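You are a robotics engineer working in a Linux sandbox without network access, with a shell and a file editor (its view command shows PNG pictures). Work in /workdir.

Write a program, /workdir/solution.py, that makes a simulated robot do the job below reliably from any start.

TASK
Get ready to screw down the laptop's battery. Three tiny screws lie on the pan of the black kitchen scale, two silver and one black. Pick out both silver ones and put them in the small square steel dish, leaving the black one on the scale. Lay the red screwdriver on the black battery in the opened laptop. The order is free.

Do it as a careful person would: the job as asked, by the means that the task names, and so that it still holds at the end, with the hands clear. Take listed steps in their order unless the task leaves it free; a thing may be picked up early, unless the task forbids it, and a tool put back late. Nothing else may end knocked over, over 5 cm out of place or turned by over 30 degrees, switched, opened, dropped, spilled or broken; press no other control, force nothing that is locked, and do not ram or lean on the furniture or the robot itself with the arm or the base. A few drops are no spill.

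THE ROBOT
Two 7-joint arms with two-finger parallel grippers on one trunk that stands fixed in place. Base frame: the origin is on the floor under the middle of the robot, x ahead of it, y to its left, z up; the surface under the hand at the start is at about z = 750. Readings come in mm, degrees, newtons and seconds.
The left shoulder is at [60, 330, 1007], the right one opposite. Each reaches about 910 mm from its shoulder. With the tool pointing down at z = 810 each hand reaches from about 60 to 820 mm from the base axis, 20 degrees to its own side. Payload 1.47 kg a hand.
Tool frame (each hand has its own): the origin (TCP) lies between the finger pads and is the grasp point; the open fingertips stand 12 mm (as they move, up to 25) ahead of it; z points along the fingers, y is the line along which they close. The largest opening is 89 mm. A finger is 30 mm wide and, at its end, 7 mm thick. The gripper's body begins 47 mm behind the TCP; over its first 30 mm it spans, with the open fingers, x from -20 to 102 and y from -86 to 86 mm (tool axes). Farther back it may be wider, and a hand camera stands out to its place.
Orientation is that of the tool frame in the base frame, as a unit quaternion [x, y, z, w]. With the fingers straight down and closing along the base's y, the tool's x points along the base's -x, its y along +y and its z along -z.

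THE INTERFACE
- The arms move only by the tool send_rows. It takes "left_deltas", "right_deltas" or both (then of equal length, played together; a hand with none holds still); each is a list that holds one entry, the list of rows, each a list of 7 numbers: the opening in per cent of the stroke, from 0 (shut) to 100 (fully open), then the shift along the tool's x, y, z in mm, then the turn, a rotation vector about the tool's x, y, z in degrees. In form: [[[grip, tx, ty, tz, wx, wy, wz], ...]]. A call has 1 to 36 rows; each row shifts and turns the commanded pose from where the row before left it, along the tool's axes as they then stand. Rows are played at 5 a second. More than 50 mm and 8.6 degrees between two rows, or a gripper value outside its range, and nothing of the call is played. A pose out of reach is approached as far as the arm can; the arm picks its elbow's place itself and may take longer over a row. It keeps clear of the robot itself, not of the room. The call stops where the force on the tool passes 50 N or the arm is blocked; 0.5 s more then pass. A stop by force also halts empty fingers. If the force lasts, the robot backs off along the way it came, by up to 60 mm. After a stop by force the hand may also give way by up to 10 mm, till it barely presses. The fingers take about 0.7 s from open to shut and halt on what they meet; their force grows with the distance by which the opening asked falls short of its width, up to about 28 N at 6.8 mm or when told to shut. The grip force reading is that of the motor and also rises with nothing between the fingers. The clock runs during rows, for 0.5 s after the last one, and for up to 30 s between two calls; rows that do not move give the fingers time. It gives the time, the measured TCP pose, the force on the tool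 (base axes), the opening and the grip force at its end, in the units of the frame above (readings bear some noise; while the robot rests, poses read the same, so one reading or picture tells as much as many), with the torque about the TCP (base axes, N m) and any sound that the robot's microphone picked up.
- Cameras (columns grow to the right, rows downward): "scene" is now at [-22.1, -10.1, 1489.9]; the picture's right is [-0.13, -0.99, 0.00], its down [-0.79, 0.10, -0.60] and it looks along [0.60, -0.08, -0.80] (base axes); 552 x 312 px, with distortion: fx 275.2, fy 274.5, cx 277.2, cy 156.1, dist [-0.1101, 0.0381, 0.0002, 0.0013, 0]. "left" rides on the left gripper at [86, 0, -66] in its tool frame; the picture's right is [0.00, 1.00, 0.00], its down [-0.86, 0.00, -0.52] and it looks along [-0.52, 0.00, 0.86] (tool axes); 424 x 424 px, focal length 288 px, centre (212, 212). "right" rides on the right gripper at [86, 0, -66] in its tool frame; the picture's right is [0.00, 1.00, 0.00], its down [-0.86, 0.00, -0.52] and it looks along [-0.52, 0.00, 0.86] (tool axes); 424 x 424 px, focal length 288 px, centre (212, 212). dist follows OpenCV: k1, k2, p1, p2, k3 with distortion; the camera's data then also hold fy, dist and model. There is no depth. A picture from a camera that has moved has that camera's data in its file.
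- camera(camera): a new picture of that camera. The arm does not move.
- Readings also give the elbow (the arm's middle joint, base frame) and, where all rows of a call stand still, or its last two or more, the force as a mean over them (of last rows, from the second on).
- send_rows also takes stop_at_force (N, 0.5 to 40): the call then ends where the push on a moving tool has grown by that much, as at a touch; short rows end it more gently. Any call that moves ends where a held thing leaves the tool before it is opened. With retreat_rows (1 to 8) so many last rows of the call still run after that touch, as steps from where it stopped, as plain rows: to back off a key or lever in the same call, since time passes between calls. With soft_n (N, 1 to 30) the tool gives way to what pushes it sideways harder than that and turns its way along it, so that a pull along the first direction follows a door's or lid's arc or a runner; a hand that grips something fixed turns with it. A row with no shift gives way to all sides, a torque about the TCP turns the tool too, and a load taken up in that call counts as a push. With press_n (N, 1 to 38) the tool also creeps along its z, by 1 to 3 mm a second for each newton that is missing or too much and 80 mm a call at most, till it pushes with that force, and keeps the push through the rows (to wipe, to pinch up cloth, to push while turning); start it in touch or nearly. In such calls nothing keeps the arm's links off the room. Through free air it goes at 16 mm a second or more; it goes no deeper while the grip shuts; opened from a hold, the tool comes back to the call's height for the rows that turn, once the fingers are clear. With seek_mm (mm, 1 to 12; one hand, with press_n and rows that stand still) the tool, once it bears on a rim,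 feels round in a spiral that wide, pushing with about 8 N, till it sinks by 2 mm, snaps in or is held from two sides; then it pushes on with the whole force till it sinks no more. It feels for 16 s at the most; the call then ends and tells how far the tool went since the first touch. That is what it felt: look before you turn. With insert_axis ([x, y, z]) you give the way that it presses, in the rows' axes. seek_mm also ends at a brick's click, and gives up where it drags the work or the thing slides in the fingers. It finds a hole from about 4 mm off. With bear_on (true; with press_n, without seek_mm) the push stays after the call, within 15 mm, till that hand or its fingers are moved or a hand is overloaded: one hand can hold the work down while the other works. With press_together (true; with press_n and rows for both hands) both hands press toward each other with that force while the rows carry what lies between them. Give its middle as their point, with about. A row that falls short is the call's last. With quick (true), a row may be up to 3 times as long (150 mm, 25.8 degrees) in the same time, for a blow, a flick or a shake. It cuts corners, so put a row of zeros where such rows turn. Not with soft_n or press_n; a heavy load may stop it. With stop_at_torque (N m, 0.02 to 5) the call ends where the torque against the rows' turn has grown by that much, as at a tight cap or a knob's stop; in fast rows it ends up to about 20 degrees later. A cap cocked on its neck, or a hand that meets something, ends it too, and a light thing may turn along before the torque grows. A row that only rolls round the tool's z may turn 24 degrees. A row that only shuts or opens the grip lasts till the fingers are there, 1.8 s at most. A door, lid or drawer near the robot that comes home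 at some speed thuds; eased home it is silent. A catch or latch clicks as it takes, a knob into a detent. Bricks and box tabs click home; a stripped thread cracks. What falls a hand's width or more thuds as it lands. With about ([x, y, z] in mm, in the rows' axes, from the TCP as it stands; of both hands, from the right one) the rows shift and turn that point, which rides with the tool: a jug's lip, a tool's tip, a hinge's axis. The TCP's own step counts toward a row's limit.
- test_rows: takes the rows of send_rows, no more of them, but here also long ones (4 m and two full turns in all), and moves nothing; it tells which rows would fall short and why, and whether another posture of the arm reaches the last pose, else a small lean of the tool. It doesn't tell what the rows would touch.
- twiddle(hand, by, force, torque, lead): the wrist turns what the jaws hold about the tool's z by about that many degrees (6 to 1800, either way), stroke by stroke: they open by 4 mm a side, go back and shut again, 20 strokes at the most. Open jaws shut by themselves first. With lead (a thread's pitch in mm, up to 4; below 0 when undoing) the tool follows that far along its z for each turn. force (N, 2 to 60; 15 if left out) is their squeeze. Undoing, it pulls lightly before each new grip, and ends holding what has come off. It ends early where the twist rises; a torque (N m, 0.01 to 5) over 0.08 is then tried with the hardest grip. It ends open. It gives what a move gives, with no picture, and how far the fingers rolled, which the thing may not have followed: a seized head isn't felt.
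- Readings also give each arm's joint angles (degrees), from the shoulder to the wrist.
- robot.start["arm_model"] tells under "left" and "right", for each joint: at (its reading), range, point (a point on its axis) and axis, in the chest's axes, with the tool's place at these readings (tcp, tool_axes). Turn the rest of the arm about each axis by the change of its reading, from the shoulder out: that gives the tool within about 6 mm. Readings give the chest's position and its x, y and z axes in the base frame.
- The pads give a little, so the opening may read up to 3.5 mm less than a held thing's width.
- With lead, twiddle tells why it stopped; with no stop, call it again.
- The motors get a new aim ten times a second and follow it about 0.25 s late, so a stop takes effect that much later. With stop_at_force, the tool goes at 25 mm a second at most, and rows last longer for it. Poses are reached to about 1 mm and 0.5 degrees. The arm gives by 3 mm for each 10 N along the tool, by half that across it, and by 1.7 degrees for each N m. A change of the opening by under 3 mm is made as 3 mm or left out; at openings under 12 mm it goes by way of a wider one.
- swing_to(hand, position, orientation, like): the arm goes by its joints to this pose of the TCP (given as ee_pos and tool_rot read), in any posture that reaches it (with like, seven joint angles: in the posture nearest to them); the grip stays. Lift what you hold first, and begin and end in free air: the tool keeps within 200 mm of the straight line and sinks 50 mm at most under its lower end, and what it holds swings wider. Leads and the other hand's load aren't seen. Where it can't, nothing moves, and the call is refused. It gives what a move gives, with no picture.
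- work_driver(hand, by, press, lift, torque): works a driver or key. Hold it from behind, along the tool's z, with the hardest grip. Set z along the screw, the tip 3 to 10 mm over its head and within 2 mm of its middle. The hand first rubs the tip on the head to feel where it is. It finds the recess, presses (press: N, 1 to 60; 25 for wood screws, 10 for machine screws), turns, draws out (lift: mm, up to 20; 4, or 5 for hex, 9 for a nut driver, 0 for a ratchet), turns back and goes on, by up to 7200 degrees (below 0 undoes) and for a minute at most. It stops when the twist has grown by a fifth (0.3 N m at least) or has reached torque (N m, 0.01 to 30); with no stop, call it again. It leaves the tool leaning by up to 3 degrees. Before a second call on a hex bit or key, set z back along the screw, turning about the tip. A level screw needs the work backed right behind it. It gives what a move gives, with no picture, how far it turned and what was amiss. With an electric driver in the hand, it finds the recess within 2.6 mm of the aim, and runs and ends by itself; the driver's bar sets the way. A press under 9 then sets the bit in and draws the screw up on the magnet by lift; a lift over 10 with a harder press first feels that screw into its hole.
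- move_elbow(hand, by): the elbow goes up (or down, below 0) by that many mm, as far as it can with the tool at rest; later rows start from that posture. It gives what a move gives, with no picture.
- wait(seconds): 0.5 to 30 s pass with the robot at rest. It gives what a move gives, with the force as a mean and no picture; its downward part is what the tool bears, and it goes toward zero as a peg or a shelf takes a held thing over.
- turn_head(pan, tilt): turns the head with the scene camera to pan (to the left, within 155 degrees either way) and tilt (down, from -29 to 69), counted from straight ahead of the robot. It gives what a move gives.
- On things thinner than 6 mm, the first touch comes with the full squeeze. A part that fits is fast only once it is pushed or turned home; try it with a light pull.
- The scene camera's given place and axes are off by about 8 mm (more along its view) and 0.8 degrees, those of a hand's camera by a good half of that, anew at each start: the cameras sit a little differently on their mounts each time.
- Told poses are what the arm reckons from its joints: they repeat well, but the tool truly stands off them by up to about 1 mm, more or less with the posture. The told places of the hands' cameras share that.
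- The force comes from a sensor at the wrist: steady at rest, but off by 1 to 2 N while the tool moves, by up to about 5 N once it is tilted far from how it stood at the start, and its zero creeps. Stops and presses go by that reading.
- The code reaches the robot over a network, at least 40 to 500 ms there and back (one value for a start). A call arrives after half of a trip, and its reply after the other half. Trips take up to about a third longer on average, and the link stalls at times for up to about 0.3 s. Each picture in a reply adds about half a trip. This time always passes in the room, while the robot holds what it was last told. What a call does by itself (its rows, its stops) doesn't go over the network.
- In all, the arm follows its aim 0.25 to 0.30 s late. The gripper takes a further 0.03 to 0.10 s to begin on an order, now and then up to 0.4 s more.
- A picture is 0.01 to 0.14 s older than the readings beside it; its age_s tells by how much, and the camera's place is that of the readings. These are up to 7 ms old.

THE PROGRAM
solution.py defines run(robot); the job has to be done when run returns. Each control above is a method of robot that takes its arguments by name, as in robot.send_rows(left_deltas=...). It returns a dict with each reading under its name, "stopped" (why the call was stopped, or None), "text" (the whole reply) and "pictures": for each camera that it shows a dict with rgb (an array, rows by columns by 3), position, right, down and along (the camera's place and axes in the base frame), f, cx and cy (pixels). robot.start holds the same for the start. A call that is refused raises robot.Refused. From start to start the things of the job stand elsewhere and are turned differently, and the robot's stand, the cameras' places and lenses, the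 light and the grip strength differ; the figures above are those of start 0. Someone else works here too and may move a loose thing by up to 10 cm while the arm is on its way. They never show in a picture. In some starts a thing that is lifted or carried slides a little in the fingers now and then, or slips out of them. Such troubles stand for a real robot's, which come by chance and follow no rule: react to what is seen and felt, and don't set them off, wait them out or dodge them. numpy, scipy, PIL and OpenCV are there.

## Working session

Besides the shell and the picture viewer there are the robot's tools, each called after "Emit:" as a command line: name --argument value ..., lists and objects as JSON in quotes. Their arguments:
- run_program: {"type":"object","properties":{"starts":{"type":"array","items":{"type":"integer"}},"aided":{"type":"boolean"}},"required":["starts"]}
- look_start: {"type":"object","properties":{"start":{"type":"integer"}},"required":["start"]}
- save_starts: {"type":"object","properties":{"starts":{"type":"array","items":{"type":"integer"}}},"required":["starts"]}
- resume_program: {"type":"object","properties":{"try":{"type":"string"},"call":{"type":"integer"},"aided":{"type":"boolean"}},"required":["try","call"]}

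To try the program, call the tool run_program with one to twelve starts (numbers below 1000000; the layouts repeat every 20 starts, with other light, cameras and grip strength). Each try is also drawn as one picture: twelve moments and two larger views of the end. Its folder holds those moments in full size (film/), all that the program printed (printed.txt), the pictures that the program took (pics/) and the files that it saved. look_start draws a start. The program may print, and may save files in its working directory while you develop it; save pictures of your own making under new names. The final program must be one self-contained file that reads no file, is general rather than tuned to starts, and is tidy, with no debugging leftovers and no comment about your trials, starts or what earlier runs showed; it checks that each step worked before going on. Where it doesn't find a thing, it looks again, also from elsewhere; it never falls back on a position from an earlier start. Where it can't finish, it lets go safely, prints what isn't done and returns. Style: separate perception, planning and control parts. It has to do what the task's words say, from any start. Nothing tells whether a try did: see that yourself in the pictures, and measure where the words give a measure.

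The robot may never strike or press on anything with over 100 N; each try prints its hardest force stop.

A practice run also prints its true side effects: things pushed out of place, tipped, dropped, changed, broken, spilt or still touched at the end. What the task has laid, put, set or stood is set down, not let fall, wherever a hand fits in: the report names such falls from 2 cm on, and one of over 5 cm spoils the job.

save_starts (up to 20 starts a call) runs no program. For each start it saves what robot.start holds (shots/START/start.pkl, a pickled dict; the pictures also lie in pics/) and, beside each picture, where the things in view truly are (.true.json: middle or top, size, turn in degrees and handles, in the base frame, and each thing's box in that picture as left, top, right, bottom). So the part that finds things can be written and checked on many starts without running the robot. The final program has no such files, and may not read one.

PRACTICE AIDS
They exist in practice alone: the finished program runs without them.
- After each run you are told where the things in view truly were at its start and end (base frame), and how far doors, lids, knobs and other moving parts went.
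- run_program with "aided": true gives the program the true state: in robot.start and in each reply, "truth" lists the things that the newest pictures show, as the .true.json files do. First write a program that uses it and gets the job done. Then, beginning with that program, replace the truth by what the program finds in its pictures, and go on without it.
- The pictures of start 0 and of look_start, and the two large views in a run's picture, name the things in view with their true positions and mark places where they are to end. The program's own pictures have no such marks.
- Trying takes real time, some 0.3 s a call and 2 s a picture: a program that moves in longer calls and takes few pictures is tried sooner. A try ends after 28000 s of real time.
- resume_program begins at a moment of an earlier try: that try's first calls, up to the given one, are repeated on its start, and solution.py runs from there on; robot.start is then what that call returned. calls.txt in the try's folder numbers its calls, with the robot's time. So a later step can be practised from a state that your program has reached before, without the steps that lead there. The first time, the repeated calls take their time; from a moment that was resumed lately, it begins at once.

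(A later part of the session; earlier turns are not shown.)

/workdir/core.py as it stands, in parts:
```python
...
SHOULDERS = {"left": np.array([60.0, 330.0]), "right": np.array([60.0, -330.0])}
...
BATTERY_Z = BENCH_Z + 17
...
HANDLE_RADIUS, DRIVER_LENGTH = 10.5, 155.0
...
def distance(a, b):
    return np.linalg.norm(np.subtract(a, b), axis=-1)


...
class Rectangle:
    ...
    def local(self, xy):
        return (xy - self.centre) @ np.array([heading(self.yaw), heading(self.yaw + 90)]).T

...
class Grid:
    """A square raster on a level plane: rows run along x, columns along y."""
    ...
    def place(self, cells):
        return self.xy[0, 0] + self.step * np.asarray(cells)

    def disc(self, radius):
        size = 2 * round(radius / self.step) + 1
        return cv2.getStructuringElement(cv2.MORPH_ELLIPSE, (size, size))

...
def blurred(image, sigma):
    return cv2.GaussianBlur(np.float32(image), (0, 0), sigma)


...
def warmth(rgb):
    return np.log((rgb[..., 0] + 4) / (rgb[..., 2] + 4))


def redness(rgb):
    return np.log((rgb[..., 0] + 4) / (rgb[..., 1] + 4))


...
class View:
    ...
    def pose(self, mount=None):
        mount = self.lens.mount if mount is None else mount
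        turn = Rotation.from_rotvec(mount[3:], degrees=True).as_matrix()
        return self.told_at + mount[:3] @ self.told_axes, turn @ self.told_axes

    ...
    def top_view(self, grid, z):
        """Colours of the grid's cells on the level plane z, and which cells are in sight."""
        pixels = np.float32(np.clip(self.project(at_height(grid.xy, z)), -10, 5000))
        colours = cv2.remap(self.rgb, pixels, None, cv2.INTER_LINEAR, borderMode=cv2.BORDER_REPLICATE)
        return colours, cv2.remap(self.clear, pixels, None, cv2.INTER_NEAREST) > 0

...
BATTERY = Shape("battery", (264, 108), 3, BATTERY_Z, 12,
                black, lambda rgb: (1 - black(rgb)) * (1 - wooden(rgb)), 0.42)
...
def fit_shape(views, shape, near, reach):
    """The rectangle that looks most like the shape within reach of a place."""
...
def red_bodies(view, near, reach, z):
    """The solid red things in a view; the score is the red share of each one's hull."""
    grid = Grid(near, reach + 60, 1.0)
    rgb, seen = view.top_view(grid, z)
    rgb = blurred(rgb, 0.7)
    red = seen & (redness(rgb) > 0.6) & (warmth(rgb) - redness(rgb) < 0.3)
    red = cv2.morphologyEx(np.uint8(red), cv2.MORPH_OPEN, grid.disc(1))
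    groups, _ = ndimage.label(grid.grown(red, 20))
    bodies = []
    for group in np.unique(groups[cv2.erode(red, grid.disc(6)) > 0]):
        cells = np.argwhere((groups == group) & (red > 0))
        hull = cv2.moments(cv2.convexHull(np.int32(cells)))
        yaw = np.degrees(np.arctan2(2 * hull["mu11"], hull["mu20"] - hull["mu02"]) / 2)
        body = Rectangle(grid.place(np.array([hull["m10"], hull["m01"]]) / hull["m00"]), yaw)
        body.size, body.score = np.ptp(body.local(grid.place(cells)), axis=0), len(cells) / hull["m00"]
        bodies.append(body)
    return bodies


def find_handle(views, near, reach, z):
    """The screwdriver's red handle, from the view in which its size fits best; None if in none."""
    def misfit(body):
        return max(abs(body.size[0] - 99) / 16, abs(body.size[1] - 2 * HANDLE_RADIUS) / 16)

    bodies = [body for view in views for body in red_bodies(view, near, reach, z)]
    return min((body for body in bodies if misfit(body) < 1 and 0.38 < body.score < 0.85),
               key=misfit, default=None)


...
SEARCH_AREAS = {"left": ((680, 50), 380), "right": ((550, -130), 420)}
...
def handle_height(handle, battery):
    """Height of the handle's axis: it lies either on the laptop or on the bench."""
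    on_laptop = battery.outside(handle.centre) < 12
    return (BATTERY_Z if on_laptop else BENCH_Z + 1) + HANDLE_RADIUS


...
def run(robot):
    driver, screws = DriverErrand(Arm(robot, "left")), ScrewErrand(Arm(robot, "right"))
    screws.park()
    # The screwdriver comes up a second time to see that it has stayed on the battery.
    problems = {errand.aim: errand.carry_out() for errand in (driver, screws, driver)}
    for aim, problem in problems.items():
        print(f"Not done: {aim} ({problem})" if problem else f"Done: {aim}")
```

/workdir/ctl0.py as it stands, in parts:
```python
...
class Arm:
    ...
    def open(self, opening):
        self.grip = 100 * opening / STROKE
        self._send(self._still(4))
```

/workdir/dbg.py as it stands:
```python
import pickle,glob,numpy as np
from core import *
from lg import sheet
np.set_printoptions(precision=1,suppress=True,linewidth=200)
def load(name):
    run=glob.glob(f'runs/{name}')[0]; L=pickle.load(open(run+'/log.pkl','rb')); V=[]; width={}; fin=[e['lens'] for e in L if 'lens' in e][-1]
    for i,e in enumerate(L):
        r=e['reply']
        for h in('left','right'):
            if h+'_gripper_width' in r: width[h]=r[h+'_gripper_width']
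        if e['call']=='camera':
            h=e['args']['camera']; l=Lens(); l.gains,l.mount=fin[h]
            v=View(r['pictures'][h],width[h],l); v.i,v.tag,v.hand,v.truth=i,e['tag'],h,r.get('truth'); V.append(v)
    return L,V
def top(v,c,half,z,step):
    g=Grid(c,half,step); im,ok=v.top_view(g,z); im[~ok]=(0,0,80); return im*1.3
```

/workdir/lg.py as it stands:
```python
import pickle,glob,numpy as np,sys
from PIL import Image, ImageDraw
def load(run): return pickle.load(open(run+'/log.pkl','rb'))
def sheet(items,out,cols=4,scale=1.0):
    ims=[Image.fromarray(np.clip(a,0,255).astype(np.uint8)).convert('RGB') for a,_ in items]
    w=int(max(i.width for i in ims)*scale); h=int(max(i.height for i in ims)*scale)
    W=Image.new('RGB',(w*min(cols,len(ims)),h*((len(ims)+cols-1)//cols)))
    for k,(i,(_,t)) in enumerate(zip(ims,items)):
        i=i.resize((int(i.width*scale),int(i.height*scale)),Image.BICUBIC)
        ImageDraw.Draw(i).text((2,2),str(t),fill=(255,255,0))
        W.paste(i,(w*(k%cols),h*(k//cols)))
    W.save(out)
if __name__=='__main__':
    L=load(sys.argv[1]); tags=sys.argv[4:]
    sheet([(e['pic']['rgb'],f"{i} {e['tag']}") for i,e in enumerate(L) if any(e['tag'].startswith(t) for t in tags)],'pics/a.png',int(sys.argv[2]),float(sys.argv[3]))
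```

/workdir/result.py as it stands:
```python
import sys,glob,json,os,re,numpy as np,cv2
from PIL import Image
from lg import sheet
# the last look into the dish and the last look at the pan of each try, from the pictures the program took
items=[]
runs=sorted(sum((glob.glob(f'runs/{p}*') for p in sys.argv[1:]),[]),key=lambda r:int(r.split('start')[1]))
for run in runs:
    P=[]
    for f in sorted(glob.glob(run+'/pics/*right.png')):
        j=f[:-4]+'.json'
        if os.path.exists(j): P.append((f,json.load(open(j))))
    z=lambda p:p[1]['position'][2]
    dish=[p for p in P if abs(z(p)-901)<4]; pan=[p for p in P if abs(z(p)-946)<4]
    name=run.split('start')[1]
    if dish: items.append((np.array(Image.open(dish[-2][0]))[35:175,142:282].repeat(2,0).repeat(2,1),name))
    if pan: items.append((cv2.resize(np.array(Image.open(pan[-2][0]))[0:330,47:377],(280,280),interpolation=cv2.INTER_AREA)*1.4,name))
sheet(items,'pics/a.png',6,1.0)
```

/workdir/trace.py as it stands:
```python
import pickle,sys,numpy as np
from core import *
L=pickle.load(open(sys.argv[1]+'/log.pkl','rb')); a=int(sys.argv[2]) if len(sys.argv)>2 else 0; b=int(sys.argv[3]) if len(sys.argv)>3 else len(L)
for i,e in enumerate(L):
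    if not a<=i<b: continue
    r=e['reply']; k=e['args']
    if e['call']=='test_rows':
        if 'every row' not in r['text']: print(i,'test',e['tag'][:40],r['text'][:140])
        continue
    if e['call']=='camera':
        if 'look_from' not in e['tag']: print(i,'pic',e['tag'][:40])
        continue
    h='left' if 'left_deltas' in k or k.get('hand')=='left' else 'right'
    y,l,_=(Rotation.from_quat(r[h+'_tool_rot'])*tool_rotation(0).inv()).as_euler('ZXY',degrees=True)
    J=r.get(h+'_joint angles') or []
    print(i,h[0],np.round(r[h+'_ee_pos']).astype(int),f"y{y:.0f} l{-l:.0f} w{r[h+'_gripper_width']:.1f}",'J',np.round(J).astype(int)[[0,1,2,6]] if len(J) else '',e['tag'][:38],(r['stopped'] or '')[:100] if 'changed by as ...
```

```bash
cd /workdir && python trace.py runs/014_start89 0 125 | cut -c1-230; python result.py 014
```

```text
0 r [ 435 -159  997] y-0 l0 w88.8 J [  83  -21  -52 -141] start  
1 r [ 400 -330 1050] y-90 l0 w88.8 J [  1 -27  -1 -90] swing<park<_run_code<_run_module_as_ma  
2 l [ 590   70 1010] y10 l0 w88.8 J [  12   24   19 -139] swing<views_from_above<surveys<search<  
4 l [ 590   70 1011] y10 l0 w88.8 J [  12   24   19 -139] move<look_from<views_from_above<survey  
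7 l [600 191 970] y60 l-0 w88.8 J [   6   17   10 -104] move<look_from<views_from_above<survey  
10 l [560 120 949] y130 l0 w88.8 J [ 18  15   6 -26] move<look_from<views_from_above<survey  
13 l [540 150 960] y-130 l-0 w88.8 J [23  8 -3 70] move<look_from<views_from_above<survey  
15 l [ 510  161 1020] y-130 l0 w88.8 J [23  0 -3 71] move<_clear_bench<views_from_above<_lo  
16 l [662  86 990] y19 l-0 w88.8 J [  12   40   18 -134] swing<views_from_above<_look_at_batter  
18 l [662  86 990] y19 l-0 w88.8 J [  12   40   18 -134] move<look_from<views_from_above<_look_  
21 l [651  60 991] y44 l-0 w88.8 J [  16   40   14 -107] move<look_from<views_from_above<_look_  
25 l [724 205 858] y86 l0 w88.8 J [  7  48   5 -82] move<_pick<_repeat_step  
26 pic look<_pick<_repeat_step
27 l [723 205 858] y86 l0 w29.5 J [  7  48   5 -82] set_opening<_pick<_repeat_step  
28 l [724 207 812] y86 l0 w29.5 J [  7  51   5 -81] move<_pick<_repeat_step  
29 pic look<_pick<_repeat_step
30 l [724 206 784] y86 l0 w29.5 J [  8  53   3 -82] advance<feel_down<_pick<_repeat_step TOUCH 
31 l [724 206 785] y86 l0 w29.5 J [  8  53   3 -82] advance<feel_down<_pick<_repeat_step  
32 l [725 206 785] y86 l0 w21.1 J [  8  53   3 -82] set_opening<_pick<_repeat_step  
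33 l [724 206 812] y86 l-0 w21.1 J [  9  51   3 -82] move<rise_to<_pick<_repeat_step  
34 test reaches<_least_lean<_lay<_repeat_step left hand would fall short: row 2 (row 2: the arm is stretched; short by 62.0 mm and 0.0 degrees; no clear posture reaches the last pose fro
35 test reaches<_least_lean<_lay<_repeat_step left hand would fall short: row 2 (row 2: the arm is stretched; short by 11.0 mm and 1.0 degrees; no clear posture reaches the last pose fro
36 test reaches<_least_lean<_lay<_repeat_step left hand would fall short: row 1, 2 (row 1: the arm is stretched; short by 21.0 mm and 2.0 degrees; no clear posture reaches the last pose 
39 l [784 119 810] y86 l20 w21.1 J [ 17  54   1 -72] move<_lay<_repeat_step  
40 pic look<_lay<_repeat_step
41 l [789 118 800] y86 l20 w21.1 J [ 17  57   1 -72] advance<feel_down<_lay<_repeat_step TOUCH 
42 l [788 118 800] y86 l20 w21.1 J [ 17  56   1 -72] advance<feel_down<_lay<_repeat_step  
43 l [788 119 800] y86 l20 w30.4 J [ 16  56   1 -72] set_opening<_lay<_repeat_step  
44 l [770 120 847] y86 l20 w30.4 J [ 17  48   1 -72] advance<_lay<_repeat_step  
45 l [770 120 847] y86 l20 w88.8 J [ 17  48   1 -72] set_opening<_back_off<_clear_bench<vie  
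46 l [ 521  193 1021] y86 l0 w88.8 J [ 12   0   5 -77] move<_clear_bench<views_from_above<_lo  
47 l [663  86 990] y19 l-0 w88.8 J [  14   40   14 -135] swing<views_from_above<_look_at_batter  
49 l [663  86 990] y19 l-0 w88.8 J [  14   39   14 -135] move<look_from<views_from_above<_look_  
52 l [650  60 990] y44 l0 w88.8 J [  18   39   10 -108] move<look_from<views_from_above<_look_  
54 test reaches<_least_lean<_pick<_repeat_step left hand would fall short: row 2, 3, 4, 5, 6, 7, 8 (row 2: the arm is stretched; short by 48.0 mm and 16.0 degrees; no clear posture reache
55 test reaches<_least_lean<_pick<_repeat_step left hand would fall short: row 2, 3, 4, 5, 6, 7, 8 (row 2: the arm is stretched; short by 31.0 mm and 11.0 degrees; no clear posture reache
56 test reaches<_least_lean<_pick<_repeat_step left hand would fall short: row 2, 3, 4, 5, 6, 7, 8 (row 2: the arm is stretched; short by 59.0 mm and 20.0 degrees; no clear posture reache
57 test reaches<_least_lean<_pick<_repeat_step left hand would fall short: row 2, 3, 4, 5, 6, 7, 8 (row 2: the arm is stretched; short by 10.0 mm and 3.0 degrees; no clear posture reaches
58 test reaches<_least_lean<_pick<_repeat_step left hand would fall short: row 1, 2, 3, 4, 5, 6, 7, 8 (row 1: the arm is stretched; short by 9.0 mm and 3.0 degrees; no clear posture reach
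59 test reaches<_least_lean<_pick<_repeat_step left hand would fall short: row 3, 4, 5, 6, 7, 8 (row 3: the arm is stretched; short by 48.0 mm and 16.0 degrees; no clear posture reaches t
60 test reaches<_least_lean<_pick<_repeat_step left hand would fall short: row 1, 2, 3, 4, 5, 6, 7, 8 (row 1: the arm is stretched; short by 14.0 mm and 5.0 degrees; no clear posture reac
61 l [662  85 991] y19 l-0 w88.8 J [  14   40   14 -135] swing<views_from_above<_look_at_batter  
63 l [662  84 989] y19 l-0 w88.8 J [  14   40   14 -135] move<look_from<views_from_above<_look_  
66 l [650  57 990] y44 l0 w88.8 J [  19   39   11 -108] move<look_from<views_from_above<_look_  
68 l [ 497  130 1020] y44 l0 w88.8 J [  12    0   12 -111] move<_clear_bench<_safely<park  
69 l [ 399  340 1050] y90 l0 w88.8 J [ -1 -28   0 -92] swing<park<_run_code<_run_module_as_ma  
70 r [ 450 -300 1000] y-40 l-0 w88.8 J [   5  -16   -1 -136] swing<views_from_above<surveys<search<  
72 r [ 450 -300 1000] y-40 l0 w88.8 J [   5  -16   -1 -135] move<look_from<views_from_above<survey  
75 r [ 501 -170  970] y-150 l0 w88.8 J [  5   0  15 -10] move<look_from<views_from_above<survey  
78 r [ 440 -150  990] y90 l0 w88.8 J [  3 -11  21 112] move<look_from<views_from_above<survey  
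81 r [ 584 -299  835] y59 l-0 w88.8 J [ -6  20  10 128] move<look_from<_views_around<_views_of  
84 r [ 516 -337  835] y179 l-0 w88.8 J [-27  10  27   5] move<look_from<_views_around<_views_of  
87 r [ 584 -376  834] y-61 l0 w88.8 J [ -42   26   40 -109] move<look_from<_views_around<_views_of  
90 r [527  45 880] y-16 l0 w88.8 J [   1   40   50 -105] move<look_from<_views_around<_views_of  
93 r [531  46 881] y-99 l0 w88.8 J [ 12  35  34 -29] move<look_from<_views_around<_views_of  
96 r [530  46 880] y177 l-0 w88.8 J [22 32 20 50] move<look_from<_views_around<_views_of  
99 r [530  46 879] y94 l-0 w88.8 J [ 34  30   6 127] move<look_from<_views_around<_views_of  
101 r [580  55 827] y-144 l-0 w88.8 J [19 46 26 12] move<_pick<_repeat_step  
102 r [580  55 827] y-144 l-0 w21.6 J [19 46 26 12] set_opening<_pick<_repeat_step  
103 r [580  55 806] y-143 l-0 w21.6 J [19 48 25 11] move<_pick<_repeat_step  
104 pic look<_pick<_repeat_step
105 r [580  55 793] y-143 l-0 w21.6 J [19 49 25 12] advance<feel_down<_pick<_repeat_step TOUCH 
106 r [580  54 794] y-143 l-0 w21.6 J [19 49 25 12] advance<feel_down<_pick<_repeat_step  
107 r [580  55 794] y-143 l-0 w4.8 J [19 49 25 12] set_opening<_pick<_repeat_step  
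108 r [580  55 815] y-143 l-0 w4.8 J [19 47 25 11] move<rise_to<_put_in_dish<_repeat_step  
109 r [ 533 -360  816] y-144 l-0 w4.3 J [-24  15  21 -34] move<_put_in_dish<_repeat_step  
110 pic look<_put_in_dish<_repeat_step
111 r [ 568 -346  816] y-144 l0 w4.3 J [-24  21  23 -30] move<_put_in_dish<_repeat_step  
112 pic look<_put_in_dish<_repeat_step
113 r [ 569 -347  779] y-144 l0 w4.3 J [-22  26  21 -28] advance<feel_down<_put_in_dish<_repeat TOUCH 
114 r [ 569 -347  780] y-144 l0 w4.3 J [-22  25  21 -28] advance<feel_down<_put_in_dish<_repeat  
115 r [ 569 -347  780] y-144 l0 w12.7 J [-22  25  21 -28] set_opening<_put_in_dish<_repeat_step  
116 r [ 568 -347  835] y-144 l0 w12.7 J [-24  19  23 -31] advance<_put_in_dish<_repeat_step  
117 r [ 568 -347  835] y-144 l0 w88.8 J [-24  19  23 -31] set_opening<_look_in_dish<_repeat_step  
119 r [ 584 -378  835] y-61 l-0 w88.8 J [ -37   24   34 -112] move<look_from<_views_around<_views_of  
122 r [ 516 -337  835] y179 l0 w88.8 J [-20   9  20   3] move<look_from<_views_around<_views_of  
```

View /workdir/pics/a.png

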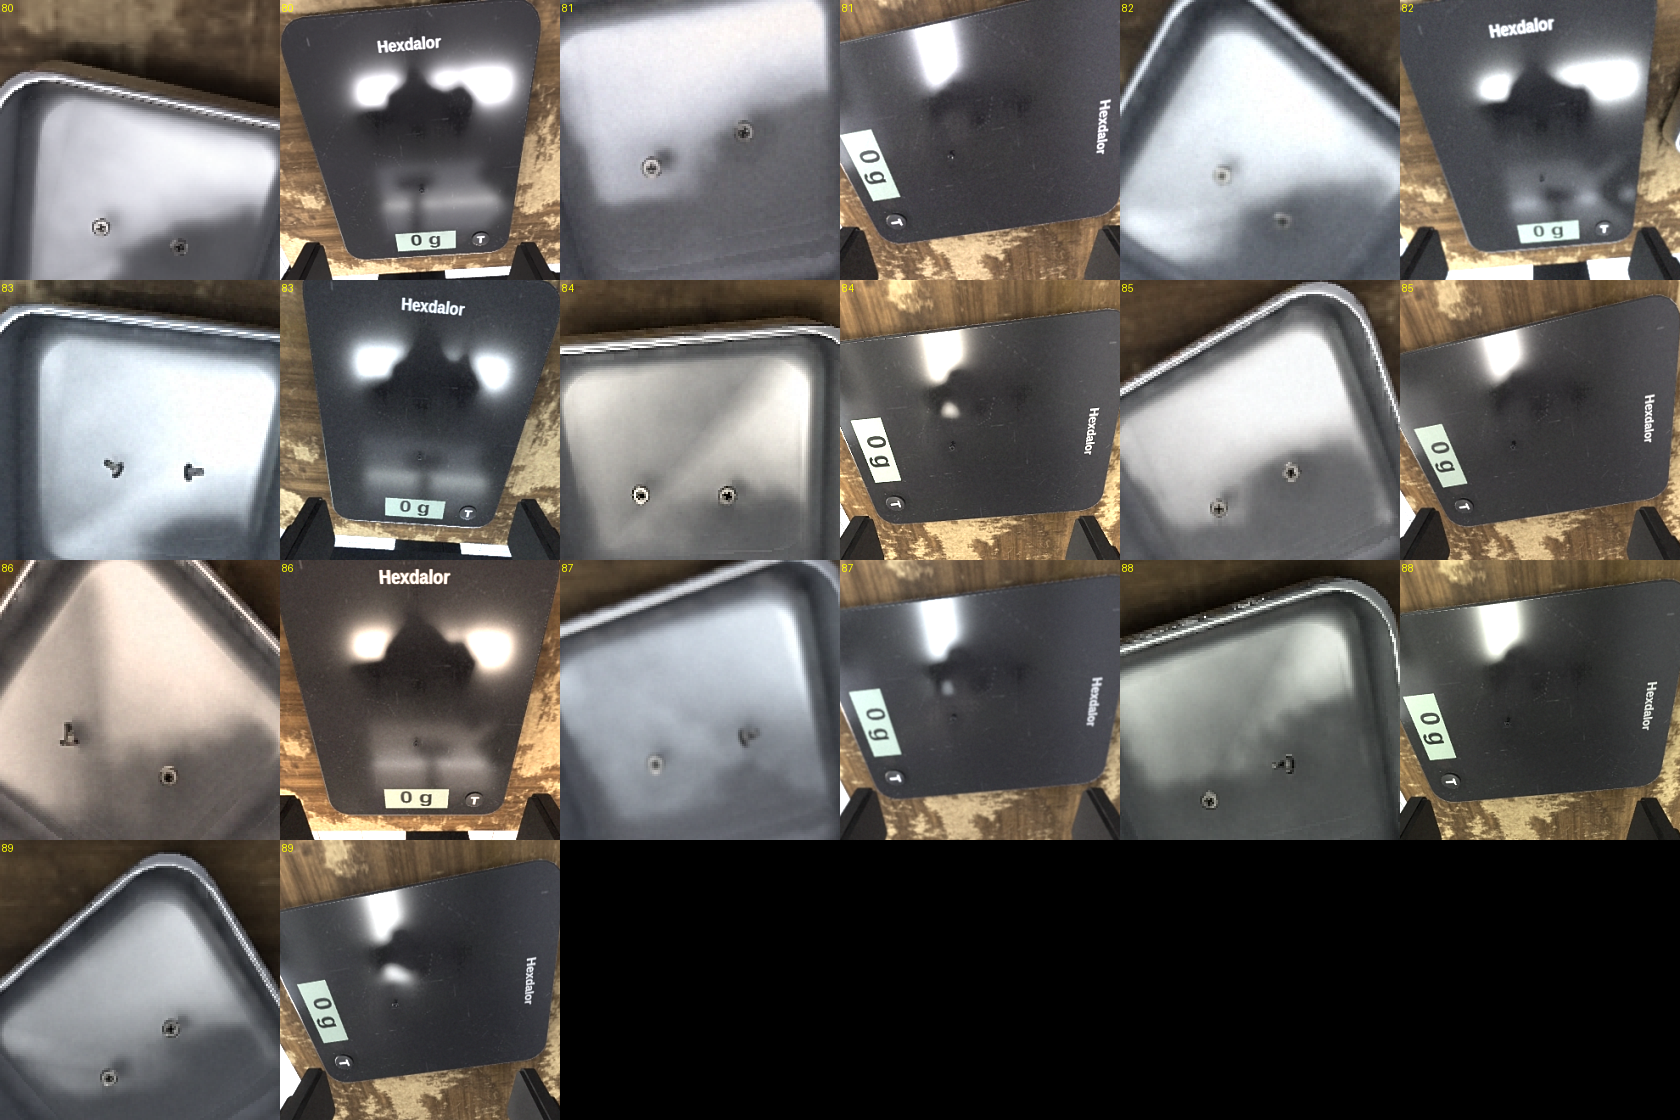

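```bash
cd /workdir && cat > t23.py <<'EOF'
from dbg import *
L,V=load('014_start89')
items=[]
for v in V:
    if v.hand=='left' and v.i>45:
        bat=np.array([805.,119])
        bs=red_bodies(v,bat,300,BATTERY_Z)
        print(v.i,[(np.round(b.centre).tolist(),round(b.yaw),np.round(b.size).tolist(),round(b.score,2)) for b in bs])
        bs=red_bodies(v,np.array([802.,120]),30,BATTERY_Z+10.5)
        print('    ',[(np.round(b.centre).tolist(),round(b.yaw),np.round(b.size).tolist(),round(b.score,2)) for b in bs])
        if len(items)<4: items.append((v.rgb*1.2,str(v.i)))
sheet(items,'pics/a.png',4,1.0)
EOF
python t23.py
```

```text
50 [([807.0, 118.0], 86, [105.0, 34.0], 0.63), ([1054.0, 140.0], 13, [185.0, 142.0], 0.31)]
     [([799.0, 116.0], 85, [101.0, 33.0], 0.63)]
53 [([806.0, 121.0], 85, [107.0, 33.0], 0.64), ([1025.0, 186.0], 21, [111.0, 31.0], 0.41)]
     [([799.0, 117.0], 85, [103.0, 32.0], 0.64)]
64 [([808.0, 119.0], 85, [105.0, 34.0], 0.63), ([1054.0, 139.0], 10, [183.0, 140.0], 0.31)]
     [([799.0, 116.0], 85, [101.0, 33.0], 0.63)]
67 [([807.0, 121.0], 85, [107.0, 34.0], 0.63), ([1025.0, 185.0], 20, [113.0, 33.0], 0.39)]
     [([799.0, 116.0], 85, [104.0, 33.0], 0.63)]
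184 [([807.0, 118.0], 86, [105.0, 34.0], 0.64), ([1054.0, 139.0], 10, [183.0, 140.0], 0.31)]
     [([799.0, 116.0], 86, [101.0, 33.0], 0.64)]
187 [([807.0, 121.0], 85, [107.0, 33.0], 0.64), ([1023.0, 187.0], 20, [106.0, 28.0], 0.39)]
     [([799.0, 117.0], 85, [104.0, 32.0], 0.63)]
198 [([807.0, 118.0], 85, [106.0, 34.0], 0.63), ([1054.0, 139.0], 11, [185.0, 142.0], 0.32)]
     [([799.0, 116.0], 85, [101.0, 33.0], 0.64)]
201 [([806.0, 121.0], 85, [107.0, 33.0], 0.64), ([1025.0, 187.0], 22, [107.0, 25.0], 0.42)]
     [([799.0, 116.0], 85, [104.0, 32.0], 0.64)]
213 [([807.0, 118.0], 86, [105.0, 34.0], 0.63), ([1054.0, 139.0], 12, [185.0, 143.0], 0.31)]
     [([799.0, 116.0], 86, [102.0, 33.0], 0.64)]
216 [([807.0, 121.0], 85, [107.0, 34.0], 0.63), ([1026.0, 185.0], 20, [119.0, 33.0], 0.38)]
     [([799.0, 116.0], 85, [104.0, 32.0], 0.64)]
```

View /workdir/pics/a.png

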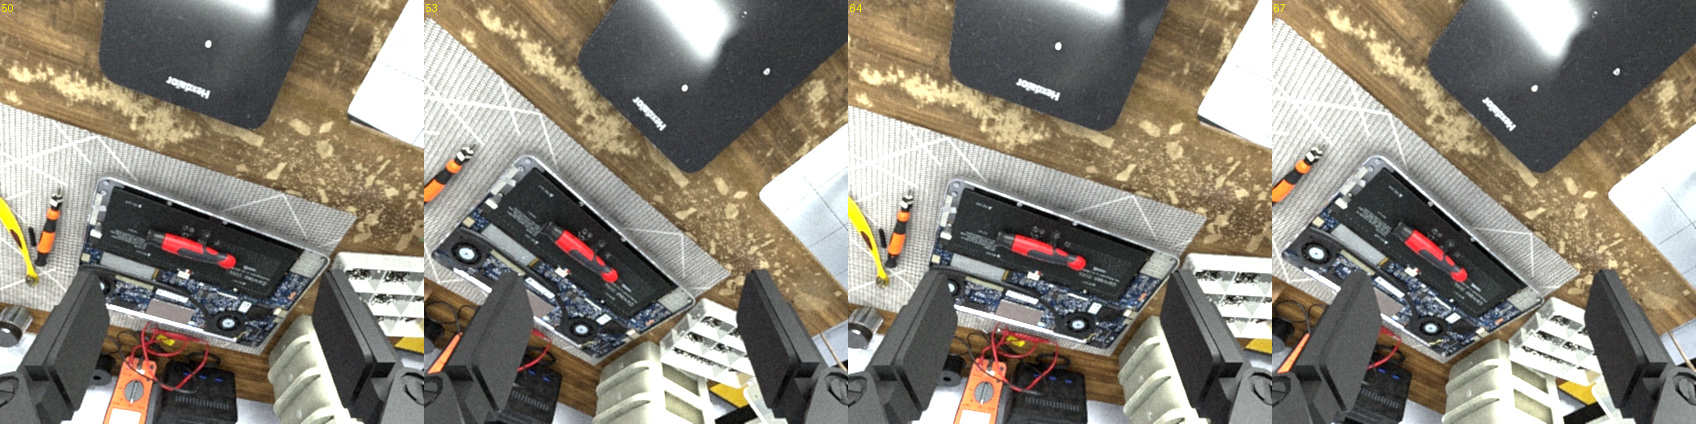

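```bash
cd /workdir && cat > t24.py <<'EOF'
from dbg import *
import glob,pickle,sys
from multiprocessing import Pool
def one(run):
    n=run[5:]
    try: L,V=load(n)
    except Exception as e: return []
    out=[]
    left=[v for v in V if v.hand=='left']
    bat=fit_shape(left[:4],BATTERY,*SEARCH_AREAS['left'])
    for v in left:
        if 'look<_lay' in v.tag or v.opening<80: continue
        kind='survey' if 'surveys' in v.tag else 'pick' if 'look<_pick' in v.tag else 'bat'
        for b in red_bodies(v,bat.centre,300,BATTERY_Z):
            z=handle_height(b,bat)
            bs=red_bodies(v,b.centre,30,z)
            for c in bs:
                if distance(c.centre,b.centre)>30: continue
                at=v.pose()[0]; loc=c.local(at[:2]); h=at[2]-z
                true=(distance(c.centre,bat.centre)<25) or distance(c.centre,bat.centre+(-81,87))<25
                out.append((n,v.i,kind,true,*np.round(c.centre-bat.centre),*c.size,c.size[1]/np.hypot(1,loc[1]/h),abs(loc[0]/h),c.score,b.size[0],b.size[1]/np.hypot(1,loc[1]/h),b.score,distance(c.centre,SHOULDERS['left'])))
    return out
if __name__=='__main__':
    runs=sorted(glob.glob('runs/00[789]_*')+glob.glob('runs/01[04]_*'))
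    R=sum(Pool(6).map(one,runs),[])
    pickle.dump(R,open('t24.pkl','wb'))
EOF
nproc; time python t24.py; python - <<'EOF'
import pickle,numpy as np
np.set_printoptions(precision=2,suppress=True,linewidth=200)
R=pickle.load(open('/workdir/t24.pkl','rb'))
for kind in('survey','bat','pick'):
    T=np.array([r[4:] for r in R if r[3] and r[2]==kind],float)
    print(kind,len(T),'cols dx dy L W Wn along score L0 Wn0 score0 dist')
    for q in(0,5,25,50,75,95,100): print(q,np.percentile(T,q,axis=0))
print('false near-fit')
for r in R:
    if not r[3] and 70<r[6]<130 and r[7]<50: print(r[:3],np.array(r[4:],float))
EOF
```

```text
2
Still running in the background as job /tmp/bash_jobs.1000/79c61e91ea6a (pid 4740).
```

```bash
top -b -n1 | head -15; free -m
```

```text
top - 10:56:46 up  3:19,  0 users,  load average: 0.05, 0.06, 0.29
Tasks: 89 total, 1 running, 88 sleep, 0 d-sleep, 0 stopped, 0 zombie
%Cpu(s):  0.0 us,  0.0 sy,  0.0 ni, 95.3 id,  0.0 wa,  0.0 hi,  2.3 si,  2.3 st 
MiB Mem :   3984.7 total,   2828.6 free,   1241.8 used,     76.7 buff/cache     
MiB Swap:      0.0 total,      0.0 free,      0.0 used.   2742.9 avail Mem 

  PID USER      PR  NI    VIRT    RES    SHR S  %CPU  %MEM     TIME+ COMMAND
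    1 root      10 -10   65988  13708   9928 S   0.0   0.3   1:28.75 process_a+
    2 root      20   0       0      0      0 S   0.0   0.0   0:00.01 kthreadd
    3 root      20   0       0      0      0 S   0.0   0.0   0:00.00 pool_work+
    4 root       0 -20       0      0      0 I   0.0   0.0   0:00.00 kworker/R+
    5 root       0 -20       0      0      0 I   0.0   0.0   0:00.00 kworker/R+
    6 root       0 -20       0      0      0 I   0.0   0.0   0:00.00 kworker/R+
    7 root       0 -20       0      0      0 I   0.0   0.0   0:00.00 kworker/R+
    8 root       0 -20       0      0      0 I   0.0   0.0   0:00.00 kworker/R+
               total        used        free      shared  buff/cache   available
Mem:            3984        1241        2828          13          77        2743
Swap:              0           0           0
```

```bash
cd /workdir && kill -- -$(cat /tmp/bash_jobs.1000/79c61e91ea6a/pid); sed -i 's/R=sum(Pool(6).map(one,runs),\[\])/R=sum(map(one,runs),[])/' t24.py && time python t24.py; cat > t25.py <<'EOF'
import pickle,numpy as np
np.set_printoptions(precision=2,suppress=True,linewidth=200)
R=pickle.load(open('/workdir/t24.pkl','rb'))
for kind in('survey','bat','pick'):
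    T=np.array([r[4:] for r in R if r[3] and r[2]==kind],float)
    print(kind,len(T),'cols dx dy L W Wn along score L0 Wn0 score0 dist')
    for q in(0,5,25,50,75,95,100): print(q,np.percentile(T,q,axis=0))
print('false near-fit')
for r in R:
    if not r[3] and 70<r[6]<130 and r[7]<45: print(r[:3],np.array(r[4:],float))
EOF
python t25.py | head -70
```

```text
survey 308 cols dx dy L W Wn along score L0 Wn0 score0 dist
0 [-83.    -8.    51.61  19.42  17.27   0.01   0.36  50.56  18.14   0.36 576.87]
5 [-83.     7.05  73.35  21.23  20.51   0.11   0.52  69.82  19.99   0.52 580.95]
25 [-81.    80.    99.04  22.07  20.78   0.19   0.54  97.06  20.43   0.54 624.55]
50 [-80.    87.   100.04  23.18  21.13   0.37   0.57  98.04  20.67   0.57 643.4 ]
75 [-80.    88.   101.01  24.91  21.51   0.39   0.61  99.12  21.05   0.61 685.58]
95 [ -6.35  89.   101.59  33.72  24.96   0.62   0.65 103.58  25.93   0.66 708.2 ]
100 [  2.    90.   105.89  57.81  50.29   0.76   0.82 108.94  51.99   0.82 780.46]
bat 158 cols dx dy L W Wn along score L0 Wn0 score0 dist
0 [-90.    -9.    95.33  20.86  20.47   0.15   0.38  93.53  20.29   0.38 576.98]
5 [-80.    -5.    99.62  21.64  20.82   0.19   0.54  98.09  20.53   0.53 588.73]
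25 [-79.    -2.   100.43  23.12  21.51   0.28   0.56  99.13  21.13   0.56 636.59]
50 [ -9.    -0.   101.18  28.72  24.6    0.48   0.59 104.25  25.48   0.59 687.16]
75 [ -6.    86.   102.06  30.77  25.43   0.55   0.61 105.59  26.3    0.61 719.25]
95 [ -4.    90.   103.37  32.62  26.31   0.76   0.64 107.24  27.28   0.63 772.56]
100 [  2.    91.   104.58  58.6   50.99   0.82   0.71 108.71  52.72   0.71 787.41]
pick 52 cols dx dy L W Wn along score L0 Wn0 score0 dist
0 [-82.    81.    98.9   20.87  20.87   0.49   0.51  95.03  20.15   0.51 576.59]
5 [-81.    83.1   98.96  20.89  20.88   0.51   0.52  95.53  20.22   0.52 577.12]
25 [-81.    86.75  99.1   21.09  21.09   0.52   0.52  96.03  20.4    0.52 594.02]
50 [-80.    89.    99.87  21.3   21.3    0.53   0.53  96.12  20.55   0.53 626.77]
75 [-79.75  89.   100.04  21.53  21.53   0.54   0.53  96.93  20.76   0.54 638.29]
95 [-76.55  90.   100.87  21.7   21.7    0.56   0.54  97.05  20.97   0.54 685.62]
100 [-75.    91.   100.95  21.76  21.76   0.58   0.55  97.11  21.09   0.55 691.46]
false near-fit
('008_start49', 68, 'survey') [ -8.    28.    77.6   26.44  20.16   0.32   0.61  79.76  20.9    0.61 759.86]
('010_start61', 54, 'pick') [-92.    60.   104.24  20.77  20.76   0.55   0.62 101.08  19.89   0.61 635.8 ]
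('010_start62', 22, 'bat') [238.    73.   128.38  30.35  30.26   1.71   0.41 127.43  29.85   0.41 997.76]
('010_start62', 49, 'bat') [-10.    31.   100.71  34.15  25.78   0.08   0.56 104.83  27.1    0.55 767.03]
('010_start62', 52, 'bat') [-11.    32.   102.35  34.53  25.8    0.31   0.57 106.27  26.54   0.56 766.43]
('010_start62', 1264, 'bat') [-11.    31.   101.04  34.14  25.86   0.08   0.57 104.62  26.66   0.57 766.97]
('010_start62', 1267, 'bat') [-11.    32.   101.94  34.33  25.74   0.31   0.57 106.48  26.77   0.57 766.49]
('010_start62', 1267, 'bat') [233.    75.   114.42  29.05  28.92   1.69   0.41 112.86  28.09   0.42 992.9 ]
('010_start62', 1279, 'bat') [-10.    31.   100.72  33.73  25.49   0.08   0.57 104.6   26.5    0.56 767.07]
('010_start62', 1282, 'bat') [-11.    31.   101.95  35.11  26.24   0.31   0.57 105.85  27.13   0.57 766.49]
('010_start63', 45, 'bat') [-38.    47.   100.03  30.01  25.82   0.39   0.68 105.02  25.82   0.7  628.1 ]
('010_start63', 48, 'bat') [-38.    48.   102.03  28.07  25.79   0.68   0.69 107.    25.73   0.7  627.89]
('010_start63', 1252, 'bat') [-37.    46.   101.06  29.03  24.93   0.4    0.7  105.05  25.79   0.71 628.66]
('010_start63', 1255, 'bat') [-38.    47.   103.13  27.38  25.22   0.68   0.71 107.1   26.05   0.71 627.9 ]
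('010_start70', 22, 'bat') [236.    74.   128.56  32.44  32.21   1.66   0.38 126.38  31.21   0.38 998.36]
('014_start89', 22, 'bat') [230.    73.   110.29  28.99  28.94   1.6    0.42 108.43  27.8    0.42 983.22]
('014_start89', 53, 'bat') [230.    73.   113.65  31.21  31.15   1.61   0.41 110.49  30.77   0.41 983.4 ]
('014_start89', 67, 'bat') [230.    72.   114.92  33.32  33.17   1.61   0.39 112.69  32.58   0.39 983.42]
('014_start89', 187, 'bat') [227.    74.   107.45  28.76  28.66   1.6    0.39 105.23  28.64   0.38 980.8 ]
('014_start89', 201, 'bat') [229.    74.   109.    25.07  25.04   1.6    0.42 107.7   25.13   0.42 982.53]
('014_start89', 216, 'bat') [231.    72.   120.88  33.6   33.45   1.6    0.37 116.44  32.61   0.37 984.55]
real	1m2.265s
user	0m54.886s
sys	0m8.229s
```

```bash
cd /workdir && python - <<'EOF'
s=open('core.py').read()
def rep(a,b):
    global s
    assert s.count(a)==1,(s.count(a),a)
    s=s.replace(a,b)
rep('''        body.size, body.score = np.ptp(body.local(grid.place(cells)), axis=0), len(cells) / hull["m00"]
        bodies.append(body)
''','''        length, width = np.ptp(body.local(grid.place(cells)), axis=0)
        slant = np.hypot(1, body.local(view.told_at[:2])[1] / (view.told_at[2] - z))
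        body.size, body.score = (length, width / slant), len(cells) / hull["m00"]
        bodies.append(body)
''')
rep('''    """The solid red things in a view; the score is the red share of each one's hull."""''',
'''    """The solid red things in a view, taken as round bars; the score is the red share of the hull."""''')
rep('''    """The screwdriver's red handle, from the view in which its size fits best; None if in none."""
    def misfit(body):
        return max(abs(body.size[0] - 99) / 16, abs(body.size[1] - 2 * HANDLE_RADIUS) / 16)

    bodies = [body for view in views for body in red_bodies(view, near, reach, z)]
    return min((body for body in bodies if misfit(body) < 1 and 0.38 < body.score < 0.85),
               key=misfit, default=None)
''','''    """The screwdriver's red and black handle, from the view in which it fits best; None if in none."""
    def misfit(body):
        return max(abs(body.size[0] - 100) / 15, abs(body.size[1] - 23) / 8, abs(body.score - 0.63) / 0.18)

    bodies = [body for view in views for body in red_bodies(view, near, reach, z)]
    return min((body for body in bodies if misfit(body) < 1), key=misfit, default=None)
''')
open('core.py','w').write(s)
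EOF
cat > t26.py <<'EOF'
from dbg import *
import glob,sys
def misfit(body):
    return max(abs(body.size[0] - 100) / 15, abs(body.size[1] - 23) / 8, abs(body.score - 0.63) / 0.18)
for run in sorted(sum((glob.glob('runs/'+p+'*') for p in sys.argv[1:]),[])):
    n=run[5:]
    L,V=load(n)
    left=[v for v in V if v.hand=='left']
    bat=fit_shape(left[:4],BATTERY,*SEARCH_AREAS['left'])
    vs=[v for v in left if '_look_at_bat' in v.tag and 'surveys' not in v.tag]
    out=[]
    for k in range(0,len(vs)-1,2):
        h=find_handle(vs[k:k+2],bat.centre,300,BATTERY_Z)
        h2=h and find_handle(vs[k:k+2],h.centre,30,handle_height(h,bat))
        others=[misfit(b) for v in vs[k:k+2] for b in red_bodies(v,bat.centre,300,BATTERY_Z) if not h or distance(b.centre,h.centre)>30]
        out.append(f"{np.int64(h2.centre-bat.centre)} {misfit(h):.2f}/{misfit(h2):.2f} f{min(others+[9]):.1f}" if h2 else 'None')
    print(n,' | '.join(out[:4]))
EOF
python t26.py 010 013 014
```

```text
010_start61 [-80  86] 0.28/0.33 f8.2 | [-90  64] 0.17/0.12 f8.1 | [-7 -3] 0.45/0.42 f7.7 | [-6 -4] 0.45/0.42 f8.1
010_start62 [-79  86] 0.26/0.23 f1.8 | [-10  31] 0.45/0.36 f2.0 | [-10  31] 0.47/0.36 f1.2 | [-10  31] 0.45/0.34 f2.2
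010_start63 [-78  89] 0.47/0.47 f7.7 | [-37  47] 0.41/0.34 f7.7 | [-37  46] 0.42/0.39 f7.7
010_start65 [-80  85] 0.32/0.32 f9.0 | [-76  80] 0.30/0.24 f9.0 | [-7 -5] 0.43/0.33 f9.0 | [-6 -4] 0.44/0.34 f9.0
010_start67 [-80  88] 0.40/0.38 f8.7 | [-20   7] 0.34/0.20 f8.8 | [-21   6] 0.39/0.29 f8.7
010_start68 [-79  88] 0.38/0.38 f9.0 | [-75  83] 0.40/0.35 f9.0 | [-8 -2] 0.31/0.20 f9.0 | [-8 -2] 0.28/0.17 f9.0
010_start69 [-79  88] 0.28/0.31 f9.0 | [-76  83] 0.29/0.25 f9.0 | [-4  0] 0.44/0.29 f9.0 | [-4  0] 0.45/0.33 f9.0
010_start70 [-79  88] 0.35/0.32 f1.8 | [-75  84] 0.29/0.35 f2.8 | [-2  0] 0.29/0.15 f2.0 | [-2  0] 0.34/0.17 f1.8
013_start72 [-80  87] 0.19/0.15 f9.0 | [-44  53] 0.22/0.26 f9.0 | [-5 -3] 0.54/0.56 f9.0 | [-4 -2] 0.52/0.51 f9.0
013_start73 [-79  89] 0.54/0.55 f7.1 | [-45  47] 0.59/0.63 f8.7 | [-45  48] 0.63/0.62 f7.6 | [-7 -1] 0.34/0.24 f7.6
013_start74 [-80  81] 0.34/0.35 f6.5 | [-44  37] 0.40/0.33 f6.2 | None | [-5 -6] 0.42/0.37 f6.5
013_start75 [-79  88] 0.52/0.51 f7.9 | [-121   64] 0.58/0.55 f7.9 | None | None
013_start76 [-78  89] 0.50/0.53 f9.0 | [-121   64] 0.26/0.25 f9.0 | [-6 -1] 0.43/0.42 f9.0 | [-6  0] 0.45/0.40 f9.0
013_start77 [-79  89] 0.38/0.36 f5.9 | [-42  47] 0.17/0.17 f6.5 | [-14  -1] 0.37/0.23 f6.1 | [-14  -1] 0.38/0.27 f6.0
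013_start78 [-80  87] 0.38/0.32 f5.4 | [-76  82] 0.34/0.33 f5.5 | [-3  0] 0.40/0.29 f5.8 | [-3  0] 0.40/0.30 f6.0
013_start79 [-80  82] 0.41/0.41 f5.4 | [-133   56] 0.22/0.18 f6.0 | [-7 -7] 0.38/0.35 f6.3 | [-7 -7] 0.35/0.33 f6.1
014_start80 [-80  84] 0.41/0.41 f9.0 | [-8 -8] 0.35/0.23 f9.0 | [-7 -8] 0.29/0.22 f9.0
014_start81 [-79  88] 0.38/0.35 f6.8 | [-6 -2] 0.38/0.28 f6.2 | [-6 -1] 0.41/0.24 f6.9
014_start82 [-79  83] 0.28/0.30 f3.3 | [-5 -5] 0.35/0.24 f4.1 | [-5 -5] 0.37/0.21 f3.8
014_start83 [-80  85] 0.26/0.34 f9.0 | [-8 -2] 0.40/0.34 f9.0 | [-8 -2] 0.45/0.33 f9.0
014_start84 [-79  89] 0.48/0.47 f6.1 | [-7 -2] 0.27/0.19 f6.0 | [-7 -2] 0.28/0.15 f5.8
014_start85 [-80  86] 0.37/0.37 f9.0 | [-6  3] 0.41/0.29 f9.0 | [-6  4] 0.41/0.25 f9.0
014_start86 [-79  89] 0.53/0.52 f6.4 | [-4  0] 0.34/0.29 f6.9 | [-4  0] 0.36/0.29 f6.0
014_start87 [-79  88] 0.47/0.46 f9.0 | [-8 -2] 0.30/0.18 f9.0 | [-8 -2] 0.30/0.28 f9.0
014_start88 [-79  88] 0.49/0.44 f9.0 | None | [-5  0] 0.34/0.26 f9.0
014_start89 [-79  89] 0.10/0.13 f1.2 | [-4  0] 0.52/0.37 f1.2 | [-3  0] 0.53/0.41 f1.3 | [-4  0] 0.50/0.38 f1.4
```

```bash
cd /workdir && cat > t27.py <<'EOF'
from dbg import *
items=[]
for n,k in(('014_start88',2),('013_start74',4),('013_start75',4)):
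    L,V=load(n)
    left=[v for v in V if v.hand=='left']
    bat=fit_shape(left[:4],BATTERY,*SEARCH_AREAS['left'])
    vs=[v for v in left if '_look_at_bat' in v.tag and 'surveys' not in v.tag][k:k+2]
    for v in vs:
        for z in (BATTERY_Z,BATTERY_Z+10.5):
            print(n,v.i,z,[(np.round(b.centre-bat.centre).tolist(),round(b.yaw),np.round(b.size,1).tolist(),round(b.score,2)) for b in red_bodies(v,bat.centre,100,z)])
        items.append((top(v,bat.centre,90,BATTERY_Z+10,0.5),f'{n} {v.i}'))
sheet(items,'pics/a.png',3,1.0)
EOF
python t27.py
```

```text
014_start88 47 767.0 [([9.0, -0.0], 85, [104.6, 45.9], 0.42)]
014_start88 47 777.5 [([2.0, -2.0], 85, [101.3, 44.2], 0.42)]
014_start88 50 767.0 [([9.0, 4.0], 85, [106.6, 51.0], 0.38)]
014_start88 50 777.5 [([3.0, -0.0], 85, [102.6, 48.7], 0.38)]
013_start74 74 767.0 [([9.0, -4.0], 85, [104.6, 45.5], 0.49)]
013_start74 74 777.5 [([-5.0, -6.0], 86, [100.5, 24.2], 0.7)]
013_start74 77 767.0 [([9.0, -2.0], 85, [105.8, 46.9], 0.49)]
013_start74 77 777.5 [([2.0, -6.0], 85, [102.8, 45.3], 0.48)]
013_start75 76 767.0 [([9.0, 3.0], 85, [104.3, 47.6], 0.44)]
013_start75 76 777.5 [([1.0, 0.0], 85, [100.3, 45.8], 0.43)]
013_start75 79 767.0 [([9.0, 6.0], 86, [105.5, 51.0], 0.42)]
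013_start75 79 777.5 [([2.0, 1.0], 86, [102.5, 48.7], 0.43)]
```

View /workdir/pics/a.png

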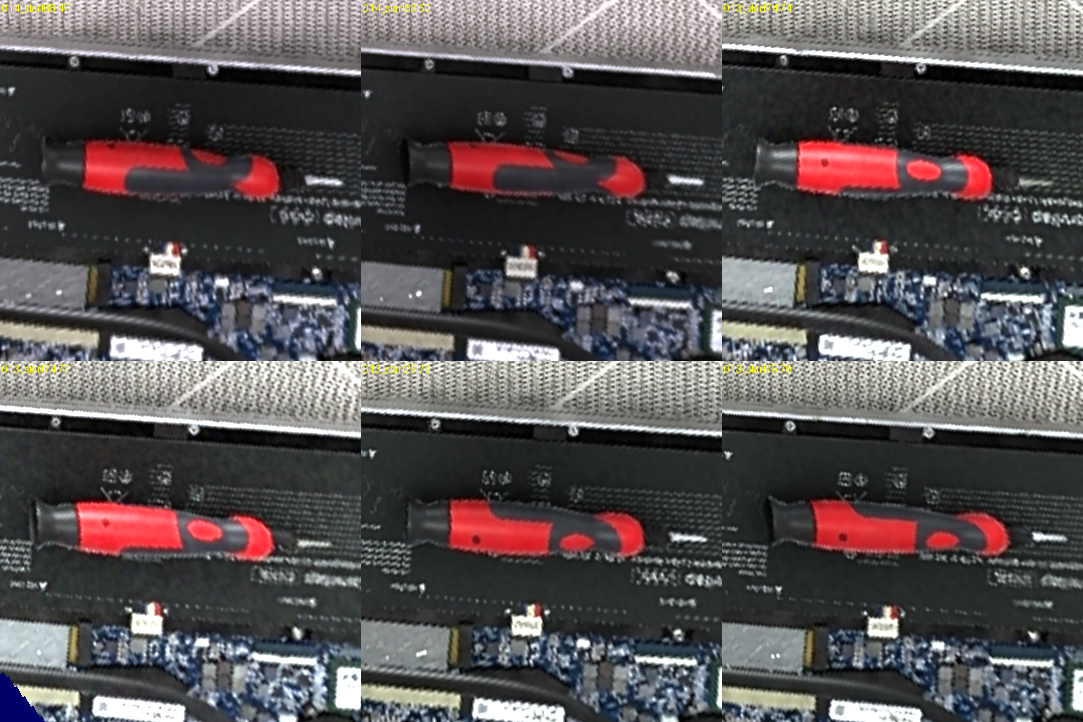

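```bash
cd /workdir && sed -i 's/cv2.MORPH_OPEN, grid.disc(1))/cv2.MORPH_OPEN, grid.disc(3))/' core.py && grep -n "grid.disc(3))" core.py && sed -i "s/runs\/01\[04\]_/runs\/01[034]_/; s/c.size\[1\]\/np.hypot(1,loc\[1\]\/h)/c.size[1]/; s/b.size\[1\]\/np.hypot(1,loc\[1\]\/h)/b.size[1]/" t24.py && python t24.py && python t25.py | cut -c1-150 | head -90
```

```text
340:    red = cv2.morphologyEx(np.uint8(red), cv2.MORPH_OPEN, grid.disc(3))
survey 271 cols dx dy L W Wn along score L0 Wn0 score0 dist
0 [-86.    -3.    45.24  15.91  15.91   0.01   0.45  43.09  16.71   0.44 577.1 ]
5 [-84.     2.    50.    20.37  20.37   0.09   0.48  48.98  19.59   0.48 589.17]
25 [-80.    79.5   99.06  20.68  20.68   0.19   0.52  97.02  20.25   0.52 637.21]
50 [-80.    87.    99.25  20.96  20.96   0.34   0.55  97.99  20.61   0.55 684.46]
75 [-80.    88.   100.24  21.45  21.45   0.38   0.59  99.08  21.01   0.58 687.16]
95 [ -7.    89.   101.22  24.51  24.51   0.52   0.84 103.82  25.34   0.85 718.62]
100 [ -4.    90.   105.01  26.39  26.39   0.76   0.89 108.96  27.4    0.89 779.6 ]
bat 203 cols dx dy L W Wn along score L0 Wn0 score0 dist
0 [-90.    -9.    91.66  20.51  20.51   0.15   0.48  90.24  20.17   0.46 576.96]
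5 [-80.    -6.    99.02  20.87  20.87   0.19   0.52  97.05  20.54   0.52 588.92]
25 [-79.    -2.   100.06  21.59  21.59   0.28   0.55  98.18  21.3    0.54 638.19]
50 [ -9.     0.   100.58  24.41  24.41   0.48   0.58 104.17  25.39   0.58 689.92]
75 [ -6.    86.   101.55  25.29  25.29   0.55   0.6  105.45  26.24   0.61 727.19]
95 [ -4.    90.   102.65  26.07  26.07   0.75   0.69 106.71  27.17   0.69 782.74]
100 [ -2.    92.   104.58  26.68  26.68   0.8    0.73 108.71  27.48   0.72 788.25]
pick 0 cols dx dy L W Wn along score L0 Wn0 score0 distTraceback (most recent call last):
  File "/workdir/t25.py", line 7, in <module>
    for q in(0,5,25,50,75,95,100): print(q,np.percentile(T,q,axis=0))
                                           ~~~~~~~~~~~~~^^^^^^^^^^^^
    return _quantile_unchecked(
        a, q, axis, out, overwrite_input, method, keepdims, weights)
    return _ureduce(a,
                    func=_quantile_ureduce_func,
    ...<5 lines>...
                    overwrite_input=overwrite_input,
                    method=method)
    r = func(a, **kwargs)
    result = _quantile(arr,
                       quantiles=q,
    ...<2 lines>...
                       out=out,
                       weights=wgt)
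    slices_having_nans = np.isnan(arr[-1, ...])
                                  ~~~^^^^^^^^^
IndexError: index -1 is out of bounds for axis 0 with size 0
```

```bash
cd /workdir && cat > t28.py <<'EOF'
from dbg import *
items=[]
for n in('014_start88','013_start74','013_start75'):
    L,V=load(n)
    left=[v for v in V if v.hand=='left']
    bat=fit_shape(left[:4],BATTERY,*SEARCH_AREAS['left'])
    for v in [v for v in left if 'look<_pick' in v.tag][:2]:
        c=bat.centre+(-80,87)
        g=Grid(c,80,1.0); rgb,seen=v.top_view(g,761.5); rgb=blurred(rgb,0.7)
        red = seen & (redness(rgb) > 0.6) & (warmth(rgb) - redness(rgb) < 0.3)
        m=np.stack([cv2.morphologyEx(np.uint8(red), cv2.MORPH_OPEN, g.disc(r)) for r in(1,2,3)],-1)*255
        items.append((np.vstack([rgb[50:110]*1.3,m[50:110]]).repeat(3,0).repeat(3,1),f'{n} {v.i}'))
sheet(items,'pics/a.png',3,1.0)
EOF
python t28.py
```

```text
(no output)
```

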